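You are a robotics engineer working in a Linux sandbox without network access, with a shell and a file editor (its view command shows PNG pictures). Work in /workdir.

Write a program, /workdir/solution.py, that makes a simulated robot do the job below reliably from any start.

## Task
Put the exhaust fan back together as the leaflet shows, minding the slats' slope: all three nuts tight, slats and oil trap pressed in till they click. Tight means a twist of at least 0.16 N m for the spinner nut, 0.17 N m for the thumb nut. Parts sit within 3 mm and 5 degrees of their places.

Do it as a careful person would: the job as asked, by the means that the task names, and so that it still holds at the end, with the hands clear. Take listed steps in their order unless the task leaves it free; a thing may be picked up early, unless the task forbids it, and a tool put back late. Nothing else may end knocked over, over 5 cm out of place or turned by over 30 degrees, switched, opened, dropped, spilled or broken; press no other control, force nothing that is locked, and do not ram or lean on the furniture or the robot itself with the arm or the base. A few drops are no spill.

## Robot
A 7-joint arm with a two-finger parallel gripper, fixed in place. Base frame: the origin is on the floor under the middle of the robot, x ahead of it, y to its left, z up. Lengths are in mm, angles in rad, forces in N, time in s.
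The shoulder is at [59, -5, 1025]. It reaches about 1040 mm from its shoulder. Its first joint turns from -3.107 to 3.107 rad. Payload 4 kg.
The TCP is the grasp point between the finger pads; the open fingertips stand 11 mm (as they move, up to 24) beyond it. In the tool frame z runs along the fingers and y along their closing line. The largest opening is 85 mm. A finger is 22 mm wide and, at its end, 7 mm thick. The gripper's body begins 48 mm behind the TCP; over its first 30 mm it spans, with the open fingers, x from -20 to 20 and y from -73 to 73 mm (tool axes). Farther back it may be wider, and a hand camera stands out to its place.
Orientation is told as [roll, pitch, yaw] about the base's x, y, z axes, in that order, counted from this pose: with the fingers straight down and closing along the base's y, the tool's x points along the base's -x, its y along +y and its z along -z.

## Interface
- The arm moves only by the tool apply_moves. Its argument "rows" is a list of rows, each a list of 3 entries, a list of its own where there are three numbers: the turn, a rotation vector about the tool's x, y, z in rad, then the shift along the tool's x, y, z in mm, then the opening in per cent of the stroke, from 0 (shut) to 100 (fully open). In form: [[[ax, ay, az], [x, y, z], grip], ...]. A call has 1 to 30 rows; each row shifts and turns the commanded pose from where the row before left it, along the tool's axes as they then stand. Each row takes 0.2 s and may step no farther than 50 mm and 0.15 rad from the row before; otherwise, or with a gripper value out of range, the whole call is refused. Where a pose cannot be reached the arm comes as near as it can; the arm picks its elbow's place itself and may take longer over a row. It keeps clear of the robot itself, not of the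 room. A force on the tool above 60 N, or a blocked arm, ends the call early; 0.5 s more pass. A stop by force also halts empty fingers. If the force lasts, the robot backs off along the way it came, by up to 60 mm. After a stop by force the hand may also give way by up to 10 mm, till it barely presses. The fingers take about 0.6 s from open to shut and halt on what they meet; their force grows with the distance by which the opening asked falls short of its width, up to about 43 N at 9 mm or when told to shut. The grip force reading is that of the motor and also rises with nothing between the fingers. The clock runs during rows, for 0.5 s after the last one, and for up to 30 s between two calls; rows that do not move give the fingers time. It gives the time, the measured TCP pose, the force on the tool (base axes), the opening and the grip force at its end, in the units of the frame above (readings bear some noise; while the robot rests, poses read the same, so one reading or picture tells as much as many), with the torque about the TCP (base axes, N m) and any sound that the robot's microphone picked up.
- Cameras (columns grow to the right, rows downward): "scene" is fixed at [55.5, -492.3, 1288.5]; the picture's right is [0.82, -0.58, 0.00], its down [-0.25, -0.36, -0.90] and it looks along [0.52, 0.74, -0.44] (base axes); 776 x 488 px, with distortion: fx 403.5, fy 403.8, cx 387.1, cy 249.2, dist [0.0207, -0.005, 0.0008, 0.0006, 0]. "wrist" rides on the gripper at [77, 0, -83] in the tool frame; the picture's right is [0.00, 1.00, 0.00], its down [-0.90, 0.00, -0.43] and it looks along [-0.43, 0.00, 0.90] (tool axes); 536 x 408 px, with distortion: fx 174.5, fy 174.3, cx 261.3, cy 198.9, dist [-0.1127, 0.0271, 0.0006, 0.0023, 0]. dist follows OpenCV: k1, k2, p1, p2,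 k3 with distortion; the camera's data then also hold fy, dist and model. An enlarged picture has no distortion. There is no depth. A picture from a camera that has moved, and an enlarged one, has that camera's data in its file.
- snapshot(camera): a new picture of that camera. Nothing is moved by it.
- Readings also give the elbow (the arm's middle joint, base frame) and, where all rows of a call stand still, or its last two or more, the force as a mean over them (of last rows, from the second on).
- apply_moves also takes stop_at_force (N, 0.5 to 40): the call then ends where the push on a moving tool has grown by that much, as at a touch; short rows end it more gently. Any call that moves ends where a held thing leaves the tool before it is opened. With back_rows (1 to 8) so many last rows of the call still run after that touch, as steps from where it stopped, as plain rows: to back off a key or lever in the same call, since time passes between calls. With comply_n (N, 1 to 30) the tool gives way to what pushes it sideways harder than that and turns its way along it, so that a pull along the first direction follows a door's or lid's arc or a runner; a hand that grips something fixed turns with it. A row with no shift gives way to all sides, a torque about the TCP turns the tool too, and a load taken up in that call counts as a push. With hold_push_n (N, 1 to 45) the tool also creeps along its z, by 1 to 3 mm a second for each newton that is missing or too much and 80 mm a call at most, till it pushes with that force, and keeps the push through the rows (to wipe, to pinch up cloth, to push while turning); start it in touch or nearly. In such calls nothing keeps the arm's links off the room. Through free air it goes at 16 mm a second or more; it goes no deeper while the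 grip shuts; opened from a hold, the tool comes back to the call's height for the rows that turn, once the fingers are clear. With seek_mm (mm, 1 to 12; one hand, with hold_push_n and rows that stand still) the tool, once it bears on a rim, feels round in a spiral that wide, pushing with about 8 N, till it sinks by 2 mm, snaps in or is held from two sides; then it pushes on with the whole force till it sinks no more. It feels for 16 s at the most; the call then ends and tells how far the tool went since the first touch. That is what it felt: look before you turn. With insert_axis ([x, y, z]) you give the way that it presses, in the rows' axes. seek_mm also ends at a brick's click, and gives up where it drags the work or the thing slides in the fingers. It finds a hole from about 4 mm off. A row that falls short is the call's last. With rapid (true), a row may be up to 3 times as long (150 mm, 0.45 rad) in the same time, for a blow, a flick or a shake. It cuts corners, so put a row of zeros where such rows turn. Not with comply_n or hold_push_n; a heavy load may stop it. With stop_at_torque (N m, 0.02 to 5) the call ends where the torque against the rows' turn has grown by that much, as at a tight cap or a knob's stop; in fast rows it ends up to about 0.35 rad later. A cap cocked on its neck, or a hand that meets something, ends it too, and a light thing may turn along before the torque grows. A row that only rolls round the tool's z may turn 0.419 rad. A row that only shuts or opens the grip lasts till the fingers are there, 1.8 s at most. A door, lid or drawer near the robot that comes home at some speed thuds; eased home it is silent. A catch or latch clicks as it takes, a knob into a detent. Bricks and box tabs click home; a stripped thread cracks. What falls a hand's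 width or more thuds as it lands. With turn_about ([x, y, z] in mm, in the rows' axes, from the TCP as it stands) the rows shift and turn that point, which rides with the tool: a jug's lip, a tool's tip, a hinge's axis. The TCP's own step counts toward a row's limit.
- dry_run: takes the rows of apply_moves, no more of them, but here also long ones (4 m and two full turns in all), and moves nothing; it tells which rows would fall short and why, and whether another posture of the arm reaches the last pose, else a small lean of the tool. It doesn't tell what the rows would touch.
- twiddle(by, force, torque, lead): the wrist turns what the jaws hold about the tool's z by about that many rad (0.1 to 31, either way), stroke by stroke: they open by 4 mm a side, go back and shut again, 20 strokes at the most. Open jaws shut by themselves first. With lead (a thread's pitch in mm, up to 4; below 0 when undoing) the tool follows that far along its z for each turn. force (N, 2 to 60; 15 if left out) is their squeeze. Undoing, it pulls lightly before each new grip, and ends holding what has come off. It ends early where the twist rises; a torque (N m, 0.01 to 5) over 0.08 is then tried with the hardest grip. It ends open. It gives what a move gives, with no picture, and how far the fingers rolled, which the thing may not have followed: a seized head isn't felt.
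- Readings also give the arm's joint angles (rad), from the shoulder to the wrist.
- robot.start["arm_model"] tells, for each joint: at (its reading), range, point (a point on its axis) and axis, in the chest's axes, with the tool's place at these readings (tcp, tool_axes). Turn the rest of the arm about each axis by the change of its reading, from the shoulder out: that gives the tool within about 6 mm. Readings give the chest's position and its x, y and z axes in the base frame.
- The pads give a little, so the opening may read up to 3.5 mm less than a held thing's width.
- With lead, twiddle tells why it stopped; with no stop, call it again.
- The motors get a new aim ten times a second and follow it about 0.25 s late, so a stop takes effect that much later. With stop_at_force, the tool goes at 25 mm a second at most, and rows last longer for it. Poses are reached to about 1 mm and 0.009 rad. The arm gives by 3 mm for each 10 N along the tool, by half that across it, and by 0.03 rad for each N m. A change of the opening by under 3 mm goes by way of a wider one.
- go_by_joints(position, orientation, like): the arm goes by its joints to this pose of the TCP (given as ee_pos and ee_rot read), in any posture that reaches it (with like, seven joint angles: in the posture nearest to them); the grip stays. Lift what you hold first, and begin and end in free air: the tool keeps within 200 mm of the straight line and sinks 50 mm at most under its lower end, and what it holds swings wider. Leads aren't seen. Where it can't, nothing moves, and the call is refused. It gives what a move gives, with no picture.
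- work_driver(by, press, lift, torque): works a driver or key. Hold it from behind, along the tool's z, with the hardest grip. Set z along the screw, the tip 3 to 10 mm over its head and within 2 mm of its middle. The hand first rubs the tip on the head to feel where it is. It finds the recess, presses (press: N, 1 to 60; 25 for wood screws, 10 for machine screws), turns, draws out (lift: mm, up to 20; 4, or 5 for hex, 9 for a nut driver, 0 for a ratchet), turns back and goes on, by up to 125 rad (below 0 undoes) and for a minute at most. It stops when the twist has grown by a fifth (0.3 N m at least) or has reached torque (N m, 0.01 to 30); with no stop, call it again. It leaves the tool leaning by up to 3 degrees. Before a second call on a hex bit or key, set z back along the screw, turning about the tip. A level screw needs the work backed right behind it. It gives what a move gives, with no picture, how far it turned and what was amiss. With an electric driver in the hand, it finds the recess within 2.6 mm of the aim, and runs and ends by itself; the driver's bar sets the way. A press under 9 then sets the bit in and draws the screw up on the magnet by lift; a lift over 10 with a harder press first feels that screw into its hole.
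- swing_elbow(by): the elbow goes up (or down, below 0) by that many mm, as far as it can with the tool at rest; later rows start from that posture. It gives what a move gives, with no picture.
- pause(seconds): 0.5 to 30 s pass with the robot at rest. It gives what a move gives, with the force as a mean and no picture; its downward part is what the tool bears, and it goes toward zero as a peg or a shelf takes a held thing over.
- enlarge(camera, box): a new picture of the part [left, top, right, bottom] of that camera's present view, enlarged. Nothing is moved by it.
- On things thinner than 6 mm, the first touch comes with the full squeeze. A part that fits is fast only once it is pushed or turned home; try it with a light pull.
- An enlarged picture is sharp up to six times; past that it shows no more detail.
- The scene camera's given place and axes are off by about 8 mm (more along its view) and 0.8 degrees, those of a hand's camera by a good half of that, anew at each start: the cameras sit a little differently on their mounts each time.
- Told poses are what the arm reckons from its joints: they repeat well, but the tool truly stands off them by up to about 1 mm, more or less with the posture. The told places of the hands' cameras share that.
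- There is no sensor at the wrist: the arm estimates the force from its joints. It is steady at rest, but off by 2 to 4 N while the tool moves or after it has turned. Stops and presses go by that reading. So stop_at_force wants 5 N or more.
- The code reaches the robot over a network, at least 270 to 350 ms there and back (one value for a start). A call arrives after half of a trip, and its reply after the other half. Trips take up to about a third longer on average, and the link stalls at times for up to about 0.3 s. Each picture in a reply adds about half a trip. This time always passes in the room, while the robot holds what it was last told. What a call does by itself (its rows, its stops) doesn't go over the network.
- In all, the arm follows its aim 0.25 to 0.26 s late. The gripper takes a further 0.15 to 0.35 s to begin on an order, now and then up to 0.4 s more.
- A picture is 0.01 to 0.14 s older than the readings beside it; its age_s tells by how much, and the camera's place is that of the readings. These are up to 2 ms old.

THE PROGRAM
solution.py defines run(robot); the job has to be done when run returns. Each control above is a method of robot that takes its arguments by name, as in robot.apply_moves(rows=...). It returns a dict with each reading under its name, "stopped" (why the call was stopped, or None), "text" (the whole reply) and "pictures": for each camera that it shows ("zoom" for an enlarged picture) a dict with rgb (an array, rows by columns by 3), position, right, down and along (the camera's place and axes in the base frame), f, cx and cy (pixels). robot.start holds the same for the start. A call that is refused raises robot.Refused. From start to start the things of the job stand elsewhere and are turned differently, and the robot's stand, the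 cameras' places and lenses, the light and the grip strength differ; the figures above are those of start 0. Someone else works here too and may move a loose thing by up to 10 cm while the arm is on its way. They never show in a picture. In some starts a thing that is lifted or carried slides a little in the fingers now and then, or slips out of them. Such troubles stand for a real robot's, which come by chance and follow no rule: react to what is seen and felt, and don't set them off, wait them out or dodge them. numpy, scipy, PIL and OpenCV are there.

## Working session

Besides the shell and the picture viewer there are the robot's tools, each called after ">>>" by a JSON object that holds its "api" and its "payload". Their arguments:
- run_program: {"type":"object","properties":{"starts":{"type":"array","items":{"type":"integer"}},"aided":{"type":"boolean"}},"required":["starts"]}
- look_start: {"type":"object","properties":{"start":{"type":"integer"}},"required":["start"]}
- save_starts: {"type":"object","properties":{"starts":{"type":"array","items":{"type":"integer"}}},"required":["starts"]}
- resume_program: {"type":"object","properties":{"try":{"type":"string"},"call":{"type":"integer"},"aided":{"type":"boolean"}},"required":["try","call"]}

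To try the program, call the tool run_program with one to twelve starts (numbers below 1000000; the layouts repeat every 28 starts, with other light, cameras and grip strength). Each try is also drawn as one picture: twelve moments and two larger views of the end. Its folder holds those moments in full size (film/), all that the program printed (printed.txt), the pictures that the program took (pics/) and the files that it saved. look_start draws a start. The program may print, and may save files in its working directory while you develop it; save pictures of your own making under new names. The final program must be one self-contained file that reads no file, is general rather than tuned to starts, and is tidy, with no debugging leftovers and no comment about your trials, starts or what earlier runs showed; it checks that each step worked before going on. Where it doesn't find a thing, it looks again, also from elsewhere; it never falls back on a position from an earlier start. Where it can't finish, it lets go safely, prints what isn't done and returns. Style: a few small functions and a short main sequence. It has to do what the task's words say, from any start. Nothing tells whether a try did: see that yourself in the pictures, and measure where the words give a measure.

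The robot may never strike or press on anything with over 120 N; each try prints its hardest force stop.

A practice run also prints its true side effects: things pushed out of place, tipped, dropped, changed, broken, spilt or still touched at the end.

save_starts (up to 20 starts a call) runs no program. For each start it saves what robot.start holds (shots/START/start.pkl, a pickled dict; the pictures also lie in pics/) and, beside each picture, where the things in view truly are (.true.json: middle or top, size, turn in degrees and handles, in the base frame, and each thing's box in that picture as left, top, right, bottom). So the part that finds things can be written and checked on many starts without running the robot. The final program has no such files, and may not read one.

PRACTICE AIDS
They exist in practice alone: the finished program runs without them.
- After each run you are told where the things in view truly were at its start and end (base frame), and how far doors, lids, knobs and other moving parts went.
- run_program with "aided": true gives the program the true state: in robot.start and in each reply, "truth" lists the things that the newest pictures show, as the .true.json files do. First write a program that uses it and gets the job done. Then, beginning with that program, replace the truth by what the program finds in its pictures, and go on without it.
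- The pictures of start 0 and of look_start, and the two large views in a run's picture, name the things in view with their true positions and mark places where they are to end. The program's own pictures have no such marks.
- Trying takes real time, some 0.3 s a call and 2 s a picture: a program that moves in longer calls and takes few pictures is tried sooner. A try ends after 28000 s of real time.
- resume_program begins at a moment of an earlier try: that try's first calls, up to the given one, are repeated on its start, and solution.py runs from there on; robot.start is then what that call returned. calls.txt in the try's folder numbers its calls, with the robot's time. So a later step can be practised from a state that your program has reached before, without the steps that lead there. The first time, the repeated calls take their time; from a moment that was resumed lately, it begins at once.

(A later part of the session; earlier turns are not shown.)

View /workdir/runs/003_start6/pics/000_scene.png

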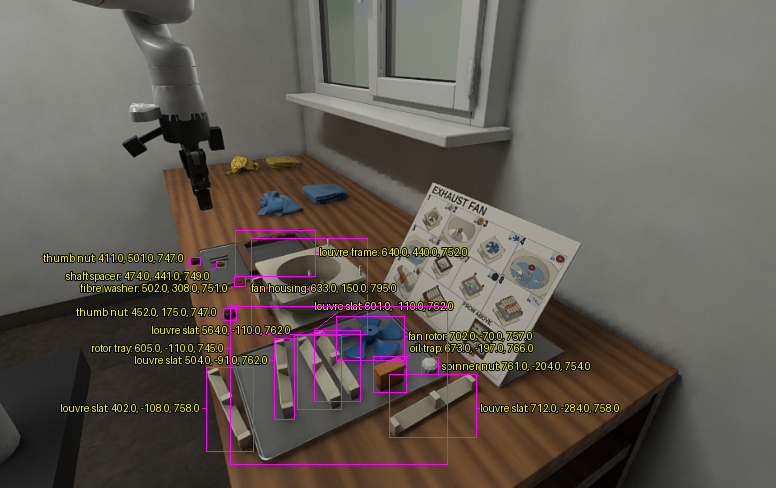

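```bash
mkdir -p /workdir/dev && cd /workdir && cat > dev/base.py <<'E'
import numpy as np, cv2, pickle
from scipy.spatial.transform import Rotation as Rot
DOWN = np.diag([-1.0, 1.0, -1.0])
def rz(a): return Rot.from_euler('z', a).as_matrix()
def ry(a): return Rot.from_euler('y', a).as_matrix()
def rx(a): return Rot.from_euler('x', a).as_matrix()
class Arm:
    def __init__(s, robot):
        s.robot = robot; s.grip = 100.0; s.take(robot.start); s.n=0
    def take(s, r):
        if 'ee_pos' in r:
            s.last = r; s.p = np.array(r['ee_pos'], float)
            s.R = Rot.from_euler('xyz', r['ee_rot']).as_matrix() @ DOWN
        return r
    def rows(s, p0, R0, p, R, step=45, turn=0.14):
        rv = Rot.from_matrix(R0.T @ R).as_rotvec()
        n = int(max(1, np.ceil(np.linalg.norm(p - p0) / step), np.ceil(np.linalg.norm(rv) / turn)))
        out = []
        for i in range(n):
            Ri = R0 @ Rot.from_rotvec(rv * i / n).as_matrix()
            out.append([(rv / n).tolist(), (Ri.T @ (p - p0) / n).tolist(), s.grip])
        return out
    def go(s, p, R=None, step=45, **kw):
        p = np.array(p, float); R = s.R if R is None else R
        rows = s.rows(s.p, s.R, p, R, step)
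        for i in range(0, len(rows), 30):
            r = s.take(s.robot.apply_moves(rows=rows[i:i + 30], **kw))
            if r['stopped']: break
        print('go', p.round(1), '->', s.p, np.round(Rot.from_matrix(s.R.T@R).as_rotvec(),3), r['stopped'], r['wrist_force'], r['t'])
        return r
    def save(s, name, pic):
        cv2.imwrite(name + '.png', pic['rgb'][:, :, ::-1])
        pickle.dump({k: v for k, v in pic.items() if k != 'rgb'} | {'p': s.p, 'R': s.R}, open(name + '.pkl', 'wb'))
CAM_P = np.array([77, 0, -83.])
CAM_A = np.array([-0.43, 0, 0.9026])
def look(arm, target, dist, yaw=0, tilt=0.0):
    "camera axis on target; tilt 0: camera straight down"
    R = rz(yaw) @ ry(0.4447 - tilt) @ DOWN
    return arm.go(np.array(target) - R @ (CAM_P + CAM_A * dist), R)
def project(pic, P):
    d = np.atleast_2d(P) - pic['position']
    z = d @ pic['along']; x = d @ pic['right'] / z; y = d @ pic['down'] / z
    if 'dist' in pic:
        k1, k2, p1, p2, k3 = pic['dist']; r2 = x * x + y * y
        g = 1 + r2 * (k1 + r2 * (k2 + r2 * k3))
        x, y = x * g + 2 * p1 * x * y + p2 * (r2 + 2 * x * x), y * g + p1 * (r2 + 2 * y * y) + 2 * p2 * x * y
    return np.stack([pic['f'] * x + pic['cx'], pic.get('fy', pic['f']) * y + pic['cy']], -1)
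E
cat dev/base.py > solution.py; cat >> solution.py <<'E'
def run(robot):
    a = Arm(robot)
    print(robot.start.get('truth'))
    r = robot.enlarge(camera='scene', box=[510, 165, 776, 370]); print(r.keys(), r['text']); print({k:(v if k!='rgb' else v.shape) for k,v in r['pictures']['zoom'].items()})
    a.save('leaf_scene', r['pictures']['zoom'])
    r = look(a, [985, -100, 880], 300, yaw=-0.1, tilt=0.9)
    print(r.keys(), r['text'], r['pictures'].keys())
    print(r.get('truth'))
    r = robot.snapshot(camera='wrist'); a.save('leaf_w', r['pictures']['wrist'])
    print(r.keys(), r['text'])
    r = robot.enlarge(camera='wrist', box=[120, 90, 400, 300]); a.save('leaf_z', r['pictures']['zoom'])
    print({k:(v if k!='rgb' else v.shape) for k,v in r['pictures']['zoom'].items()})
    for i in range(3):
        for j in range(3):
            r = robot.enlarge(camera='wrist', box=[130+i*80, 105+j*58, 230+i*80, 180+j*58]); a.save(f'leaf_z{j}{i}', r['pictures']['zoom'])
E
```

```text
(no output)
```

>>> {"api": "run_program", "payload": {"starts": [0], "aided": true}}

```text
start 0: the program ran to its end; ended at 9 s after 13 calls; force stops 0; side effects: none; picture: runs/004_start0/film.png
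truly, at the start (base frame, mm): fan housing middle [666.0, 169.0, 795.0], turned -98.0 degrees; shaft spacer middle [500.0, 616.0, 745.0], turned -166.0 degrees; fan rotor middle [748.0, -61.0, 757.0], turned -90.0 degrees; fibre washer middle [480.0, 522.0, 750.0], turned 142.0 degrees; louvre frame middle [682.0, 440.0, 752.0], turned -91.0 degrees; spinner nut middle [732.0, -268.0, 750.0], turned -45.0 degrees; thumb nut middle [468.0, 274.0, 747.0], turned -82.0 degrees; thumb nut middle [492.0, 90.0, 747.0], turned -78.0 degrees; louvre slat middle [550.0, -224.0, 761.0], turned -176.0 degrees; louvre slat middle [536.0, -100.0, 762.0], turned -90.0 degrees; louvre slat middle [573.0, -100.0, 762.0], turned -90.0 degrees; louvre slat middle [610.0, -100.0, 762.0], turned -90.0 degrees; louvre slat middle [647.0, -100.0, 762.0], turned -90.0 degrees; oil trap middle [800.0, -262.0, 762.0], turned -169.0 degrees
truly, at the end (base frame, mm): fan housing middle [666.0, 169.0, 795.0], turned -98.0 degrees; shaft spacer middle [500.0, 616.0, 745.0], turned -166.0 degrees; fan rotor middle [748.0, -61.0, 757.0], turned -90.0 degrees; fibre washer middle [480.0, 522.0, 750.0], turned 142.0 degrees; louvre frame middle [682.0, 440.0, 752.0], turned -91.0 degrees; spinner nut middle [732.0, -268.0, 750.0], turned -45.0 degrees; thumb nut middle [468.0, 274.0, 747.0], turned -82.0 degrees; thumb nut middle [492.0, 90.0, 747.0], turned -78.0 degrees; louvre slat middle [550.0, -224.0, 761.0], turned -176.0 degrees; louvre slat middle [536.0, -100.0, 762.0], turned -90.0 degrees; louvre slat middle [573.0, -100.0, 762.0], turned -90.0 degrees; louvre slat middle [610.0, -100.0, 762.0], turned -90.0 degrees; louvre slat middle [647.0, -100.0, 762.0], turned -90.0 degrees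; oil trap middle [800.0, -262.0, 762.0], turned -169.0 degrees; fan leaflet middle [985.0, -112.0, 873.0], turned -98.0 degrees; rotor tray middle [651.0, -100.0, 745.0], turned -90.0 degrees
'tilt': 0, 'foot_top_z': [740.0, 851.0]}, {'name': 'shaft spacer', 'centre': [500.0, 616.0, 745.0], 'size': [22.0, 22.0, 10.0], 'yaw': -166.0, 'tilt': 0, 'foot_top_z': [740.0, 750.0]}, {'name': 'fan rotor', 'centre': [748.0, -61.0, 757.0], 'size': [146.0, 144.0, 26.0], 'yaw': -90.0, 'tilt': 0, 'foot_top_z': [744.0, 770.0]}, {'name': 'fibre washer', 'centre': [480.0, 522.0, 750.0], 'size': [26.0, 26.0, 4.0], 'yaw': 142.0, 'tilt': 19, 'foot_top_z': [742.0, 758.0]}, {'name': 'louvre frame', 'centre': [682.0, 440.0, 752.0], 'size': [210.0, 210.0, 16.0], 'yaw': -91.0, 'tilt': 0, 'foot_top_z': [744.0, 760.0]}, {'name': 'spinner nut', 'centre': [732.0, -268.0, 750.0], 'size': [32.0, 32.0, 21.0], 'yaw': -45.0, 'tilt': 0, 'foot_top_z': [740.0, 761.0]}, {'name': 'thumb nut', 'centre': [468.0, 274.0, 747.0], 'size': [25.0, 25.0, 14.0], 'yaw': -82.0, 'tilt': 0, 'foot_top_z': [740.0, 754.0]}, {'name': 'thumb nut', 'centre': [492.0, 90.0, 747.0], 'size': [25.0, 25.0, 14.0], 'yaw': -78.0, 'tilt': 0, 'foot_top_z': [740.0, 754.0]}, {'name': 'louvre slat', 'centre': [550.0, -224.0, 761.0], 'size': [180.0, 22.0, 36.0], 'yaw': -176.0, 'tilt': 10, 'foot_top_z': [739.0, 782.0]}, {'name': 'louvre slat', 'centre': [536.0, -100.0, 762.0], 'size': [180.0, 22.0, 36.0], 'yaw': -90.0, 'tilt': 0, 'foot_top_z': [744.0, 780.0]}, {'name': 'louvre slat', 'centre': [573.0, -100.0, 762.0], 'size': [180.0, 22.0, 36.0], 'yaw': -90.0, 'tilt': 0, 'foot_top_z': [744.0, 780.0]}, {'name': 'louvre slat', 'centre': [610.0, -100.0, 762.0], 'size': [180.0, 22.0, 36.0], 'yaw': -90.0, 'tilt': 0, 'foot_top_z': [744.0, 780.0]}, {'name':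 'louvre slat', 'centre': [647.0, -100.0, 762.0], 'size': [180.0, 22.0, 36.0], 'yaw': -90.0, 'tilt': 0, 'foot_top_z': [744.0, 780.0]}, {'name': 'oil trap', 'centre': [800.0, -262.0, 762.0], 'size': [56.0, 27.0, 44.0], 'yaw': -169.0, 'tilt': 0, 'foot_top_z': [740.0, 784.0]}, {'name': 'fan leaflet', 'centre': [985.0, -112.0, 873.0], 'size': [420.0, 193.0, 265.0], 'yaw': -98.0, 'tilt': 0, 'foot_top_z': [740.0, 1005.0]}, {'name': 'rotor tray', 'centre': [651.0, -100.0, 745.0], 'size': [260.0, 360.0, 11.0], 'yaw': -90.0, 'tilt': 0, 'foot_top_z': [740.0, 751.0]}]
dict_keys(['stopped', 'text', 'taken', 'truth', 'pictures']) taken
{'position': array([ 752.4,  -76.8, 1066.3]), 'right': array([ 0.1001,  0.995 , -0.0012]), 'down': array([ 0.6211, -0.0616,  0.7814]), 'along': array([ 0.7774, -0.0789, -0.6241]), 'f': 300.3, 'cx': 273.2, 'cy': 212.4, 'age_s': 0.105, 'rgb': (408, 536, 3)}
```

```bash
cd /workdir && ls runs/004_start0 runs/004_start0/*/ && cut -c1-400 runs/004_start0/printed.txt && cat runs/004_start0/calls.txt | cut -c1-200
```

```text
runs/004_start0:
calls.txt
film
film.png
leaf_scene.pkl
leaf_scene.png
leaf_w.pkl
leaf_w.png
leaf_z.pkl
leaf_z.png
leaf_z00.pkl
leaf_z00.png
leaf_z01.pkl
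leaf_z01.png
leaf_z02.pkl
leaf_z02.png
leaf_z10.pkl
leaf_z10.png
leaf_z11.pkl
leaf_z11.png
leaf_z12.pkl
leaf_z12.png
leaf_z20.pkl
leaf_z20.png
leaf_z21.pkl
leaf_z21.png
leaf_z22.pkl
leaf_z22.png
pics
printed.txt
solution.py

runs/004_start0/film/:
00_0s.png
01_0s.png
02_0s.png
03_5s.png
04_5s.png
05_5s.png
06_5s.png
07_5s.png
08_5s.png
09_9s.png
10_9s.png
11_9s.png

runs/004_start0/pics/:
000_scene.json
000_scene.png
000_wrist.json
000_wrist.png
001_zoom.json
001_zoom.png
003_wrist.json
003_wrist.png
004_zoom.json
004_zoom.png
005_zoom.json
005_zoom.png
006_zoom.json
006_zoom.png
008_zoom.json
008_zoom.png
009_zoom.json
009_zoom.png
010_zoom.json
010_zoom.png
011_zoom.json
011_zoom.png
012_zoom.json
012_zoom.png
013_zoom.json
013_zoom.png
014_zoom.json
014_zoom.png
[{'name': 'fan housing', 'centre': [666.0, 169.0, 795.0], 'size': [210.0, 239.0, 111.0], 'yaw': -98.0, 'tilt': 0, 'foot_top_z': [740.0, 851.0]}, {'name': 'shaft spacer', 'centre': [500.0, 616.0, 745.0], 'size': [22.0, 22.0, 10.0], 'yaw': -166.0, 'tilt': 0, 'foot_top_z': [740.0, 750.0]}, {'name': 'fan rotor', 'centre': [748.0, -61.0, 757.0], 'size': [146.0, 144.0, 26.0], 'yaw': -90.0, 'tilt': 0, 'f
dict_keys(['stopped', 'text', '2.39 times; it has an f, cx and cy of its own', 'truth', 'pictures']) 2.39 times; it has an f, cx and cy of its own
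{'position': array([  55.5, -492.3, 1288.5]), 'right': array([ 0.8176, -0.5758,  0.    ]), 'down': array([-0.2518, -0.3575, -0.8993]), 'along': array([ 0.5178,  0.7353, -0.4372]), 'f': 963.9, 'cx': -171.1, 'cy': 200.5, 'age_s': 0.113, 'rgb': (487, 776, 3)}
go [ 856.4  -87.1 1025.8] -> [ 856.2  -88.1 1025.6] [-0.002 -0.008 -0.001] None [0.5, -1.3, -1.1] 3.6
dict_keys(['stopped', 'text', 't', 'ee_pos', 'ee_rot', 'wrist_force', 'torque', 'opening', 'finger_force', 'joint angles', 'elbow', "joints allow a turn about the tool's z of", 'chest position', 'chest axes', 'truth', 'pictures']) t: 3.6
ee_pos: [856.2, -88.1, 1025.6]
ee_rot: [-0.002, -0.447, -0.101]
wrist_force: [0.5, -1.3, -1.1]
torque: [0.03, 0.0, 0.21]
opening: 85.0
finger_force: 0.1
joint angles: [-0.037, 1.021, 0.449, 0.375, -0.428, 1.332, -3.042]
elbow: [420.1, -18.9, 1242.9]
joints allow a turn about the tool's z of: [0.0, -6.283]
chest position: [-0.2, 0.0, 1024.7]
chest axes: [[1.0, 0.0, 0.0], [0.0, 1.0, 0.0], [0.0, 0.0, 1.0]] dict_keys([])
[{'name': 'fan housing', 'centre': [666.0, 169.0, 795.0], 'size': [210.0, 239.0, 111.0], 'yaw': -98.0, 'tilt': 0, 'foot_top_z': [740.0, 851.0]}, {'name': 'shaft spacer', 'centre': [500.0, 616.0, 745.0], 'size': [22.0, 22.0, 10.0], 'yaw': -166.0, 'tilt': 0, 'foot_top_z': [740.0, 750.0]}, {'name': 'fan rotor', 'centre': [748.0, -61.0, 757.0], 'size': [146.0, 144.0, 26.0], 'yaw': -90.0, 'tilt': 0, 'f
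dict_keys(['stopped', 'text', 'taken', 'truth', 'pictures']) taken
{'position': array([ 752.4,  -76.8, 1066.3]), 'right': array([ 0.1001,  0.995 , -0.0012]), 'down': array([ 0.6211, -0.0616,  0.7814]), 'along': array([ 0.7774, -0.0789, -0.6241]), 'f': 300.3, 'cx': 273.2, 'cy': 212.4, 'age_s': 0.105, 'rgb': (408, 536, 3)}
1 0.2 s enlarge
2 3.6 s apply_moves
3 4.0 s snapshot
4 4.5 s enlarge
5 5.0 s enlarge
6 5.5 s enlarge
7 6.0 s enlarge
8 6.5 s enlarge
9 6.9 s enlarge
10 7.4 s enlarge
11 8.0 s enlarge
12 8.5 s enlarge
13 9.0 s enlarge
```

```bash
cd /workdir && cat > dev/mont.py <<'E'
import sys
from PIL import Image, ImageDraw
out,cols=sys.argv[1],int(sys.argv[2]); fs=sys.argv[3:]
sc=1.0
if fs[0].startswith('x'): sc=float(fs[0][1:]); fs=fs[1:]
ims=[Image.open(f).convert('RGB') for f in fs]
ims=[i.resize((int(i.width*sc),int(i.height*sc)),Image.LANCZOS) for i in ims]
w=max(i.width for i in ims);h=max(i.height for i in ims)
m=Image.new('RGB',(w*cols,h*((len(ims)+cols-1)//cols)))
for k,i in enumerate(ims):
    ImageDraw.Draw(i).text((3,3),fs[k].split('/')[-1][:-4],fill=(255,255,0))
    m.paste(i,((k%cols)*w,(k//cols)*h))
m.save(out)
E
cd runs/004_start0; python3 ../../dev/mont.py /workdir/view/a.png 3 leaf_z??.png
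```

```text
(no output)
```

View /workdir/view/a.png

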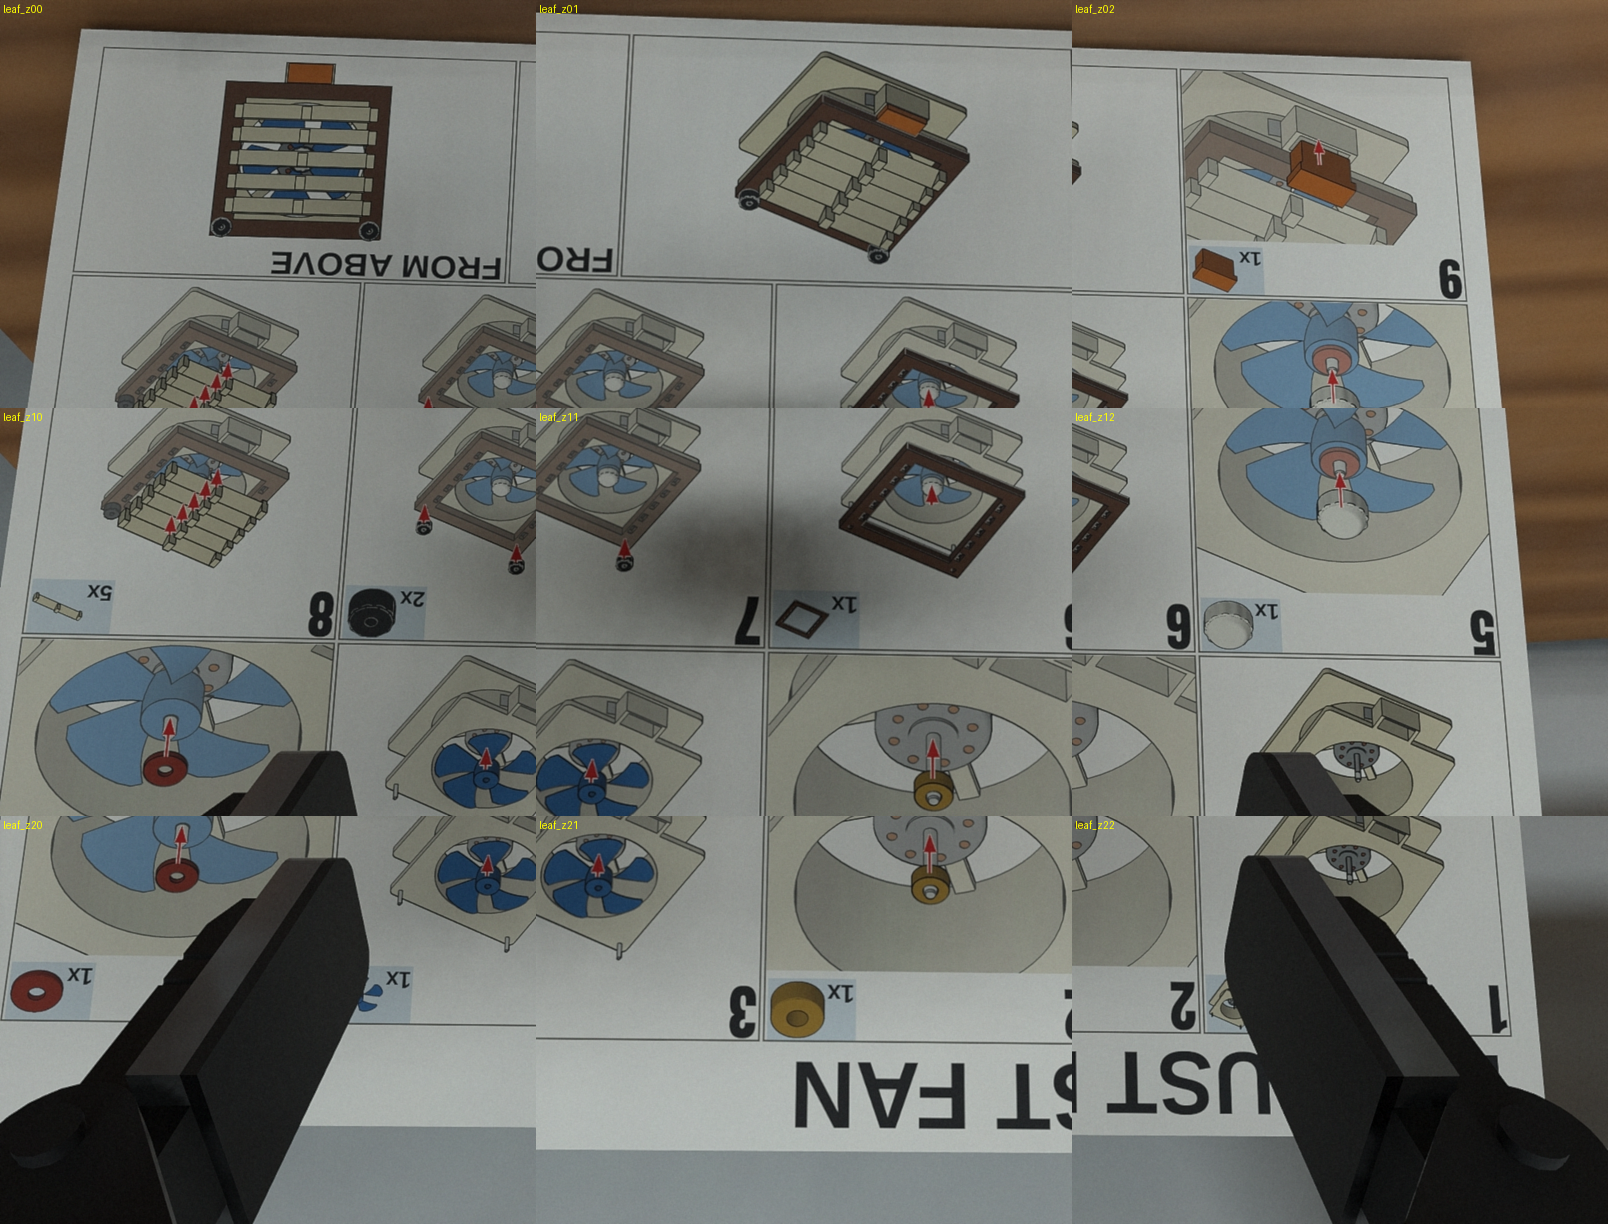

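```bash
cd /workdir && cat >> dev/base.py <<'E'
def zoom(arm, name, target, half=None, mag=6):
    w = arm.robot.start['pictures']['wrist'] if not hasattr(arm,'w') else arm.w
    R0 = Rot.from_euler('xyz', arm.robot.start['ee_rot']).as_matrix() @ DOWN; p0 = np.array(arm.robot.start['ee_pos'])
    M = arm.R @ R0.T
    pic = dict(w); pic['position'] = arm.p + M @ (w['position'] - p0)
    for k in ('right', 'down', 'along'): pic[k] = M @ w[k]
    u, v = project(pic, np.array(target, float))[0]
    if half: mag = min(6, 204 / (half * w['f'] / np.linalg.norm(np.array(target) - pic['position'])))
    hw, hh = 268 / mag, 204 / mag
    r = arm.robot.enlarge(camera='wrist', box=[int(max(0,u - hw)), int(max(0,v - hh)), int(min(536,u + hw)), int(min(408,v + hh))])
    arm.save(name, r['pictures']['zoom'])
    return r['pictures']['zoom']
def turn_to(arm, yaw):
    "vertical tool, unwrapped by joint 7"
    cur = np.arctan2(-arm.R[1, 0], -arm.R[0, 0])
    arm.go(arm.p, rz(cur) @ DOWN)
    q7 = arm.last['joint angles'][6]
    d = (yaw - cur + q7 + np.pi) % (2 * np.pi) - np.pi - q7
    n = int(np.ceil(abs(d) / 0.4)) or 1
    r = arm.take(arm.robot.apply_moves(rows=[[[0, 0, -d / n], [0, 0, 0], arm.grip]] * n))
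    print('turn', d, r['ee_rot'], r['joint angles'], r['stopped'])
E
python3 - <<'E'
import pickle,numpy as np
# leaflet panel locations from the zooms: plane through the leaflet's middle
for n,uv in (('leaf_z00',(300,150)),('leaf_z01',(320,160)),('leaf_z10',(200,80)),('leaf_z02',(250,160))):
    p=pickle.load(open(f'runs/004_start0/{n}.pkl','rb'))
    d=p['along']+p['right']*(uv[0]-p['cx'])/p['f']+p['down']*(uv[1]-p['cy'])/p['f']
    nrm=np.array([-0.99*0.81,0.14*0.81,0.59]); c=np.array([985,-112,873])
    t=(c-p['position'])@nrm/(d@nrm); print(n,(p['position']+t*d).round())
E
cat dev/base.py > solution.py; cat >> solution.py <<'E'
def run(robot):
    a = Arm(robot)
    for n,t in (('above',[915,-160,787]),('final',[930,-55,787]),('p8',[955,-262,860])):
        look(a, t, 190, yaw=0.05, tilt=0.8)
        zoom(a,'L'+n,t,half=50)
    a.go([600,-100,1050], DOWN)
    turn_to(a, np.pi)
    H=np.array([680,167,830])
    look(a,H,300,np.pi,0); zoom(a,'h_top',H,half=150); zoom(a,'h_top6',H)
    look(a,H,200,np.pi,0.5); zoom(a,'h_obl',H,half=120); zoom(a,'h_obl6',H-[0,0,20])
    S=np.array([536,-100,762])
    look(a,S+[55,0,0],250,np.pi,0.); zoom(a,'s_top',S+[55,0,0],half=90)
    turn_to(a,np.pi/2)
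    look(a,S+[0,-60,0],200,np.pi/2,0.9); zoom(a,'s_end',S+[18,-60,0]);zoom(a,'s_end2',S+[18,0,0],half=60)
    a.go([500,-100,950],rz(np.pi/2)@DOWN)
    turn_to(a,0.3)
    look(a,S,200,0.3,0.9); zoom(a,'s_front',S,half=80);zoom(a,'s_front6',S+[0,-70,0]);zoom(a,'s_front7',S)
    look(a,H,330,0.6,1.0); zoom(a,'h_front',H-[50,0,20],half=110)
E
```

```text
leaf_z00 [ 896. -235.  776.]
leaf_z01 [921. -79. 779.]
leaf_z10 [ 943. -270.  847.]
leaf_z02 [933.  50. 771.]
```

>>> {"api": "run_program", "payload": {"starts": [0]}}

```text
start 0: the program ran to its end; ended at 45 s after 31 calls; force stops 0; side effects: none; picture: runs/005_start0/film.png
truly, at the start (base frame, mm): fan housing middle [666.0, 169.0, 795.0], turned -98.0 degrees; shaft spacer middle [500.0, 616.0, 745.0], turned -166.0 degrees; fan rotor middle [748.0, -61.0, 757.0], turned -90.0 degrees; fibre washer middle [480.0, 522.0, 750.0], turned 142.0 degrees; louvre frame middle [682.0, 440.0, 752.0], turned -91.0 degrees; spinner nut middle [732.0, -268.0, 750.0], turned -45.0 degrees; thumb nut middle [468.0, 274.0, 747.0], turned -82.0 degrees; thumb nut middle [492.0, 90.0, 747.0], turned -78.0 degrees; louvre slat middle [550.0, -224.0, 761.0], turned -176.0 degrees; louvre slat middle [536.0, -100.0, 762.0], turned -90.0 degrees; louvre slat middle [573.0, -100.0, 762.0], turned -90.0 degrees; louvre slat middle [610.0, -100.0, 762.0], turned -90.0 degrees; louvre slat middle [647.0, -100.0, 762.0], turned -90.0 degrees; oil trap middle [800.0, -262.0, 762.0], turned -169.0 degrees
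truly, at the end (base frame, mm): fan housing middle [666.0, 169.0, 795.0], turned -98.0 degrees; shaft spacer middle [500.0, 616.0, 745.0], turned -166.0 degrees; fan rotor middle [748.0, -61.0, 757.0], turned -90.0 degrees; fibre washer middle [480.0, 522.0, 750.0], turned 142.0 degrees; louvre frame middle [682.0, 440.0, 752.0], turned -91.0 degrees; spinner nut middle [732.0, -268.0, 750.0], turned -45.0 degrees; thumb nut middle [468.0, 274.0, 747.0], turned -82.0 degrees; thumb nut middle [492.0, 90.0, 747.0], turned -78.0 degrees; louvre slat middle [550.0, -224.0, 761.0], turned -176.0 degrees; louvre slat middle [536.0, -100.0, 762.0], turned -90.0 degrees; louvre slat middle [573.0, -100.0, 762.0], turned -90.0 degrees; louvre slat middle [610.0, -100.0, 762.0], turned -90.0 degrees; louvre slat middle [647.0, -100.0, 762.0], turned -90.0 degrees; oil trap middle [800.0, -262.0, 762.0], turned -169.0 degrees; rotor tray middle [651.0, -100.0, 745.0], turned -90.0 degrees; frame tray middle [637.0, 441.0, 746.0], turned -91.0 degrees
go [ 879.9 -161.8  868.3] -> [ 868.7 -162.8  872.7] [-0.004 -0.004 -0.005] None [0.2, -1.3, 0.0] 3.9
go [894.9 -56.8 868.3] -> [887.2 -80.2 869.4] [-0.001  0.006  0.003] None [0.1, -0.4, -0.7] 7.0
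go [ 919.9 -263.8  941.3] -> [887.5 -87.5 872.2] [-0.005  0.011  0.004] None [0.4, -0.4, -0.2] 9.6
go [ 600. -100. 1050.] -> [ 599.4 -101.6 1049.7] [0.002 0.002 0.   ] None [-0.5, 1.4, -0.4] 13.3
go [ 599.4 -101.6 1049.7] -> [ 599.7 -101.5 1049.4] [ 0.002  0.    -0.   ] None [-0.4, 1.0, 0.2] 14.4
turn 3.141592653589793 [0.0, 0.0, -3.14] [-0.604, 0.78, -1.044, 0.998, 0.656, 1.658, -0.213] None
go [ 646.2  167.  1021.9] -> [ 645.8  166.8 1022.5] [-0.    -0.    -0.003] None [3.8, -4.6, 0.9] 20.2
go [694.4 167.  926.9] -> [694.  167.5 927. ] [0.    0.001 0.003] None [4.3, -5.1, 2.5] 23.2
go [ 557.2 -100.   903.9] -> [558.5 -99.5 903.8] [-0.003  0.001  0.001] None [4.1, -4.2, 2.2] 27.4
go [558.5 -99.5 903.8] -> [ 557.9 -100.1  903.4] [ 0.007 -0.002  0.002] None [4.7, -4.8, 2.7] 30.3
turn -1.5723889803846895 [0.001, 0.0, 1.564] [-0.059, 0.602, 0.229, 1.508, -0.147, 1.051, -1.255] None
go [ 536.  -211.   845.6] -> [ 536.9 -210.7  846.3] [-0.001 -0.     0.009] None [3.2, -2.7, 1.3] 33.9
go [ 500. -100.  950.] -> [ 499.9 -100.8  950.2] [ 0.002 -0.004 -0.011] None [2.7, -3.0, 1.3] 36.5
go [ 499.9 -100.8  950.2] -> [ 500.3 -100.4  950. ] [0.    0.004 0.004] None [1.9, -4.0, 2.7] 37.6
turn -1.2600000000000002 [0.0, -0.005, 0.305] [0.511, 0.667, 1.227, 1.669, -0.658, 1.281, -1.988] None
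go [ 487.3 -115.1  845.6] -> [ 486.8 -116.   845.7] [ 0.005 -0.008 -0.   ] None [0.8, -2.3, 0.3] 41.2
go [541.   71.9 978.4] -> [540.2  72.2 978.9] [-0.006 -0.002 -0.003] None [2.4, -1.7, 0.6] 44.8
```

```bash
cd /workdir/runs/005_start0; python3 ../../dev/mont.py /workdir/view/a.png 3 L*.png h_*.png s_top.png;  python3 ../../dev/mont.py /workdir/view/b.png 3 s_end*.png s_front*.png
```

```text
(no output)
```

View /workdir/view/a.png

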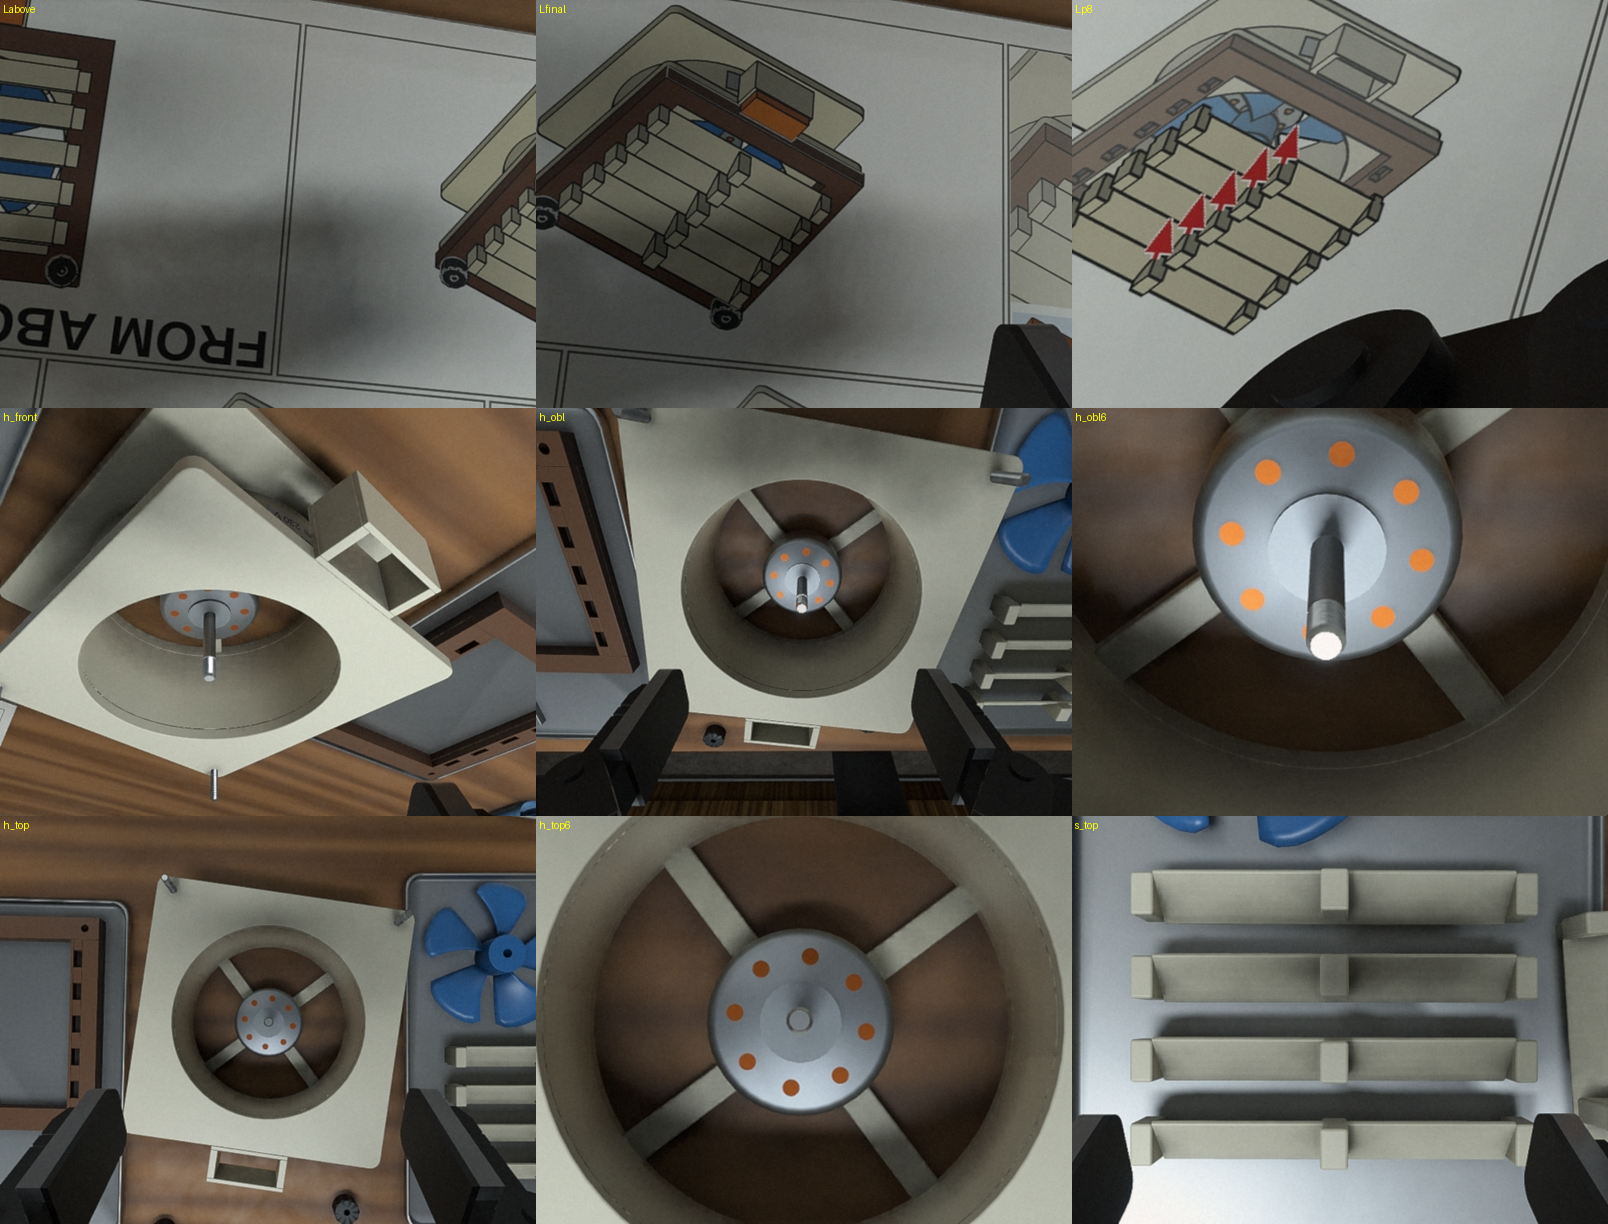

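View /workdir/view/b.png

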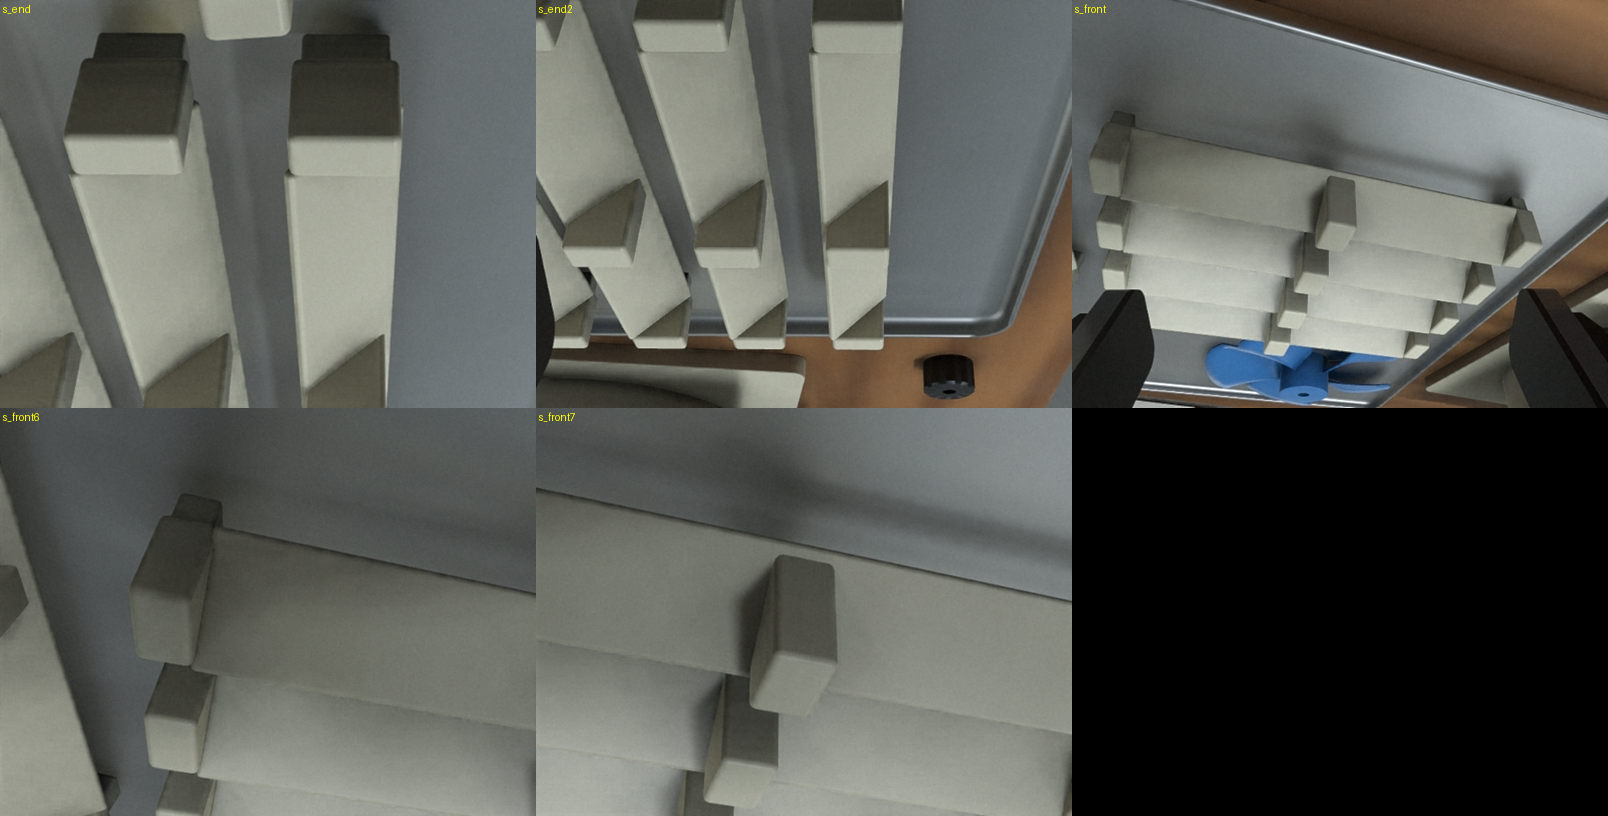

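```bash
cd /workdir/runs/005_start0; python3 -c "
from PIL import Image,ImageOps
a=Image.open('Lfinal.png').crop((0,0,340,340)).rotate(180).resize((800,800),Image.LANCZOS)
b=Image.open('Lp8.png').crop((0,0,400,350)).rotate(180).resize((914,800),Image.LANCZOS)
m=Image.new('RGB',(1714,800));m.paste(ImageOps.autocontrast(a.convert('RGB')),(0,0));m.paste(b,(800,0));m.save('/workdir/view/a.png')"
```

```text
(no output)
```

View /workdir/view/a.png

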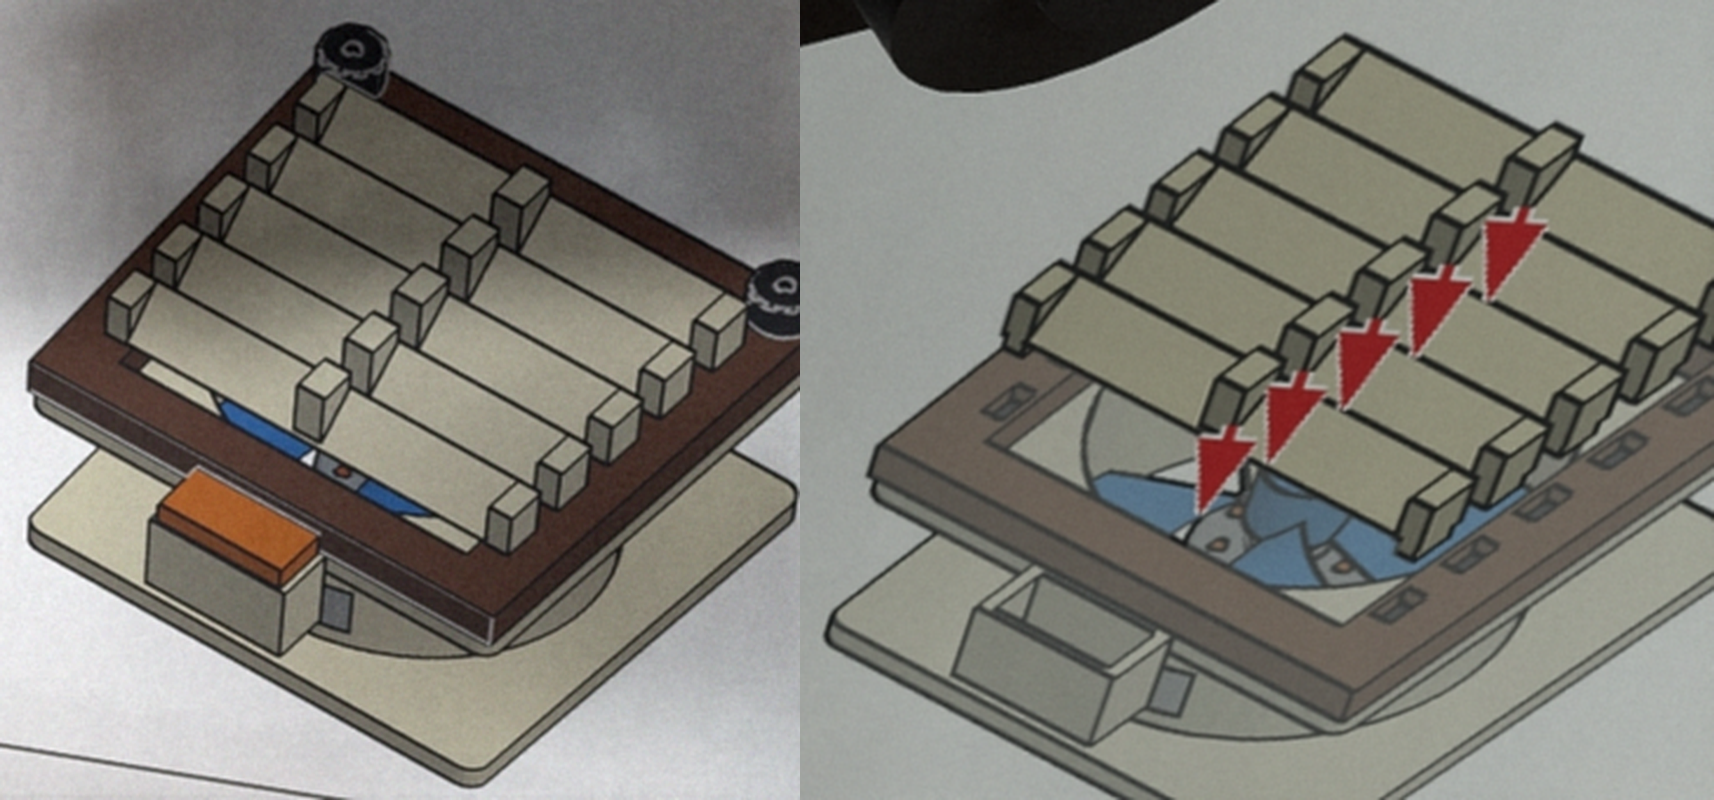

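```bash
cd /workdir && cat dev/base.py > solution.py; cat >> solution.py <<'E'
def view(a,name,t,dist,yaw,tilt,half=None):
    cur = np.arctan2(-a.R[1, 0], -a.R[0, 0])
    if abs((cur-yaw+np.pi)%(2*np.pi)-np.pi)>0.3:
        a.go([min(a.p[0],650),a.p[1],max(a.p[2],950)])
        turn_to(a,yaw)
    look(a,t,dist,yaw,tilt); zoom(a,name,t,half=half)
def run(robot):
    a = Arm(robot)
    a.go([600,100,1000], DOWN)
    r=a.take(robot.swing_elbow(by=200)); print(r['text'])
    H=np.array([680,167,790]); pi=np.pi
    k=0
    for yaw,tilt,d in ((pi,0,230),(pi,0.44,200),(pi,-0.3,250),(pi,0.2,330),(pi/2+.3,0,230),(pi/2+.3,0.44,200),(0.7,0.3,220),(1.5*pi,0,230),(1.5*pi,0.44,200),(1.5*pi+1,0.3,220)):
        view(a,f'c{k}',H,d,yaw,tilt,half=45); zoom(a,f'w{k}',H+[0,0,30],half=135); k+=1
    F=np.array([682,440,760])
    view(a,'f_top',F,280,1.2,0,half=135)
    view(a,'f_c',F+[60,-90,0],170,1.2,0,half=45)
    view(a,'f_c2',F+[60,-90,0],190,1.2,0.3,half=45)
    view(a,'f_c3',F+[-60,-90,0],170,pi,0.5,half=55)
    for n,t,y in (('sp',[500,616,745],1.4),('wa',[480,522,750],1.4),('tn',[468,274,747],1.4),('po',[562,184,810],1.4),('ro',[748,-61,757],0.6),('sn',[732,-268,750],0.3),('ot',[800,-262,762],0.3)):
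        h={'ro':80,'ot':45,'po':45}.get(n)
        view(a,n+'_top',t,160,y,0,half=h); view(a,n+'_obl',t,170,y,0.85,half=h)
        a.go(a.p+[-30,0,80])
    a.go([550,0,950]);turn_to(a,pi)
    for d in (0,0,0.3,0.3,0.3,0.3,0.3,0.3,-0.3,-0.3,-0.3,-0.3,-0.3,-0.3,2,-2,10,-10,0):
        r=robot.apply_moves(rows=[[[0,0,d*0.005],[d,d,d],100]]); print(d,r['ee_pos'],r['ee_rot'],r['wrist_force'],r['torque'],r['t'])
E
```

```text
(no output)
```

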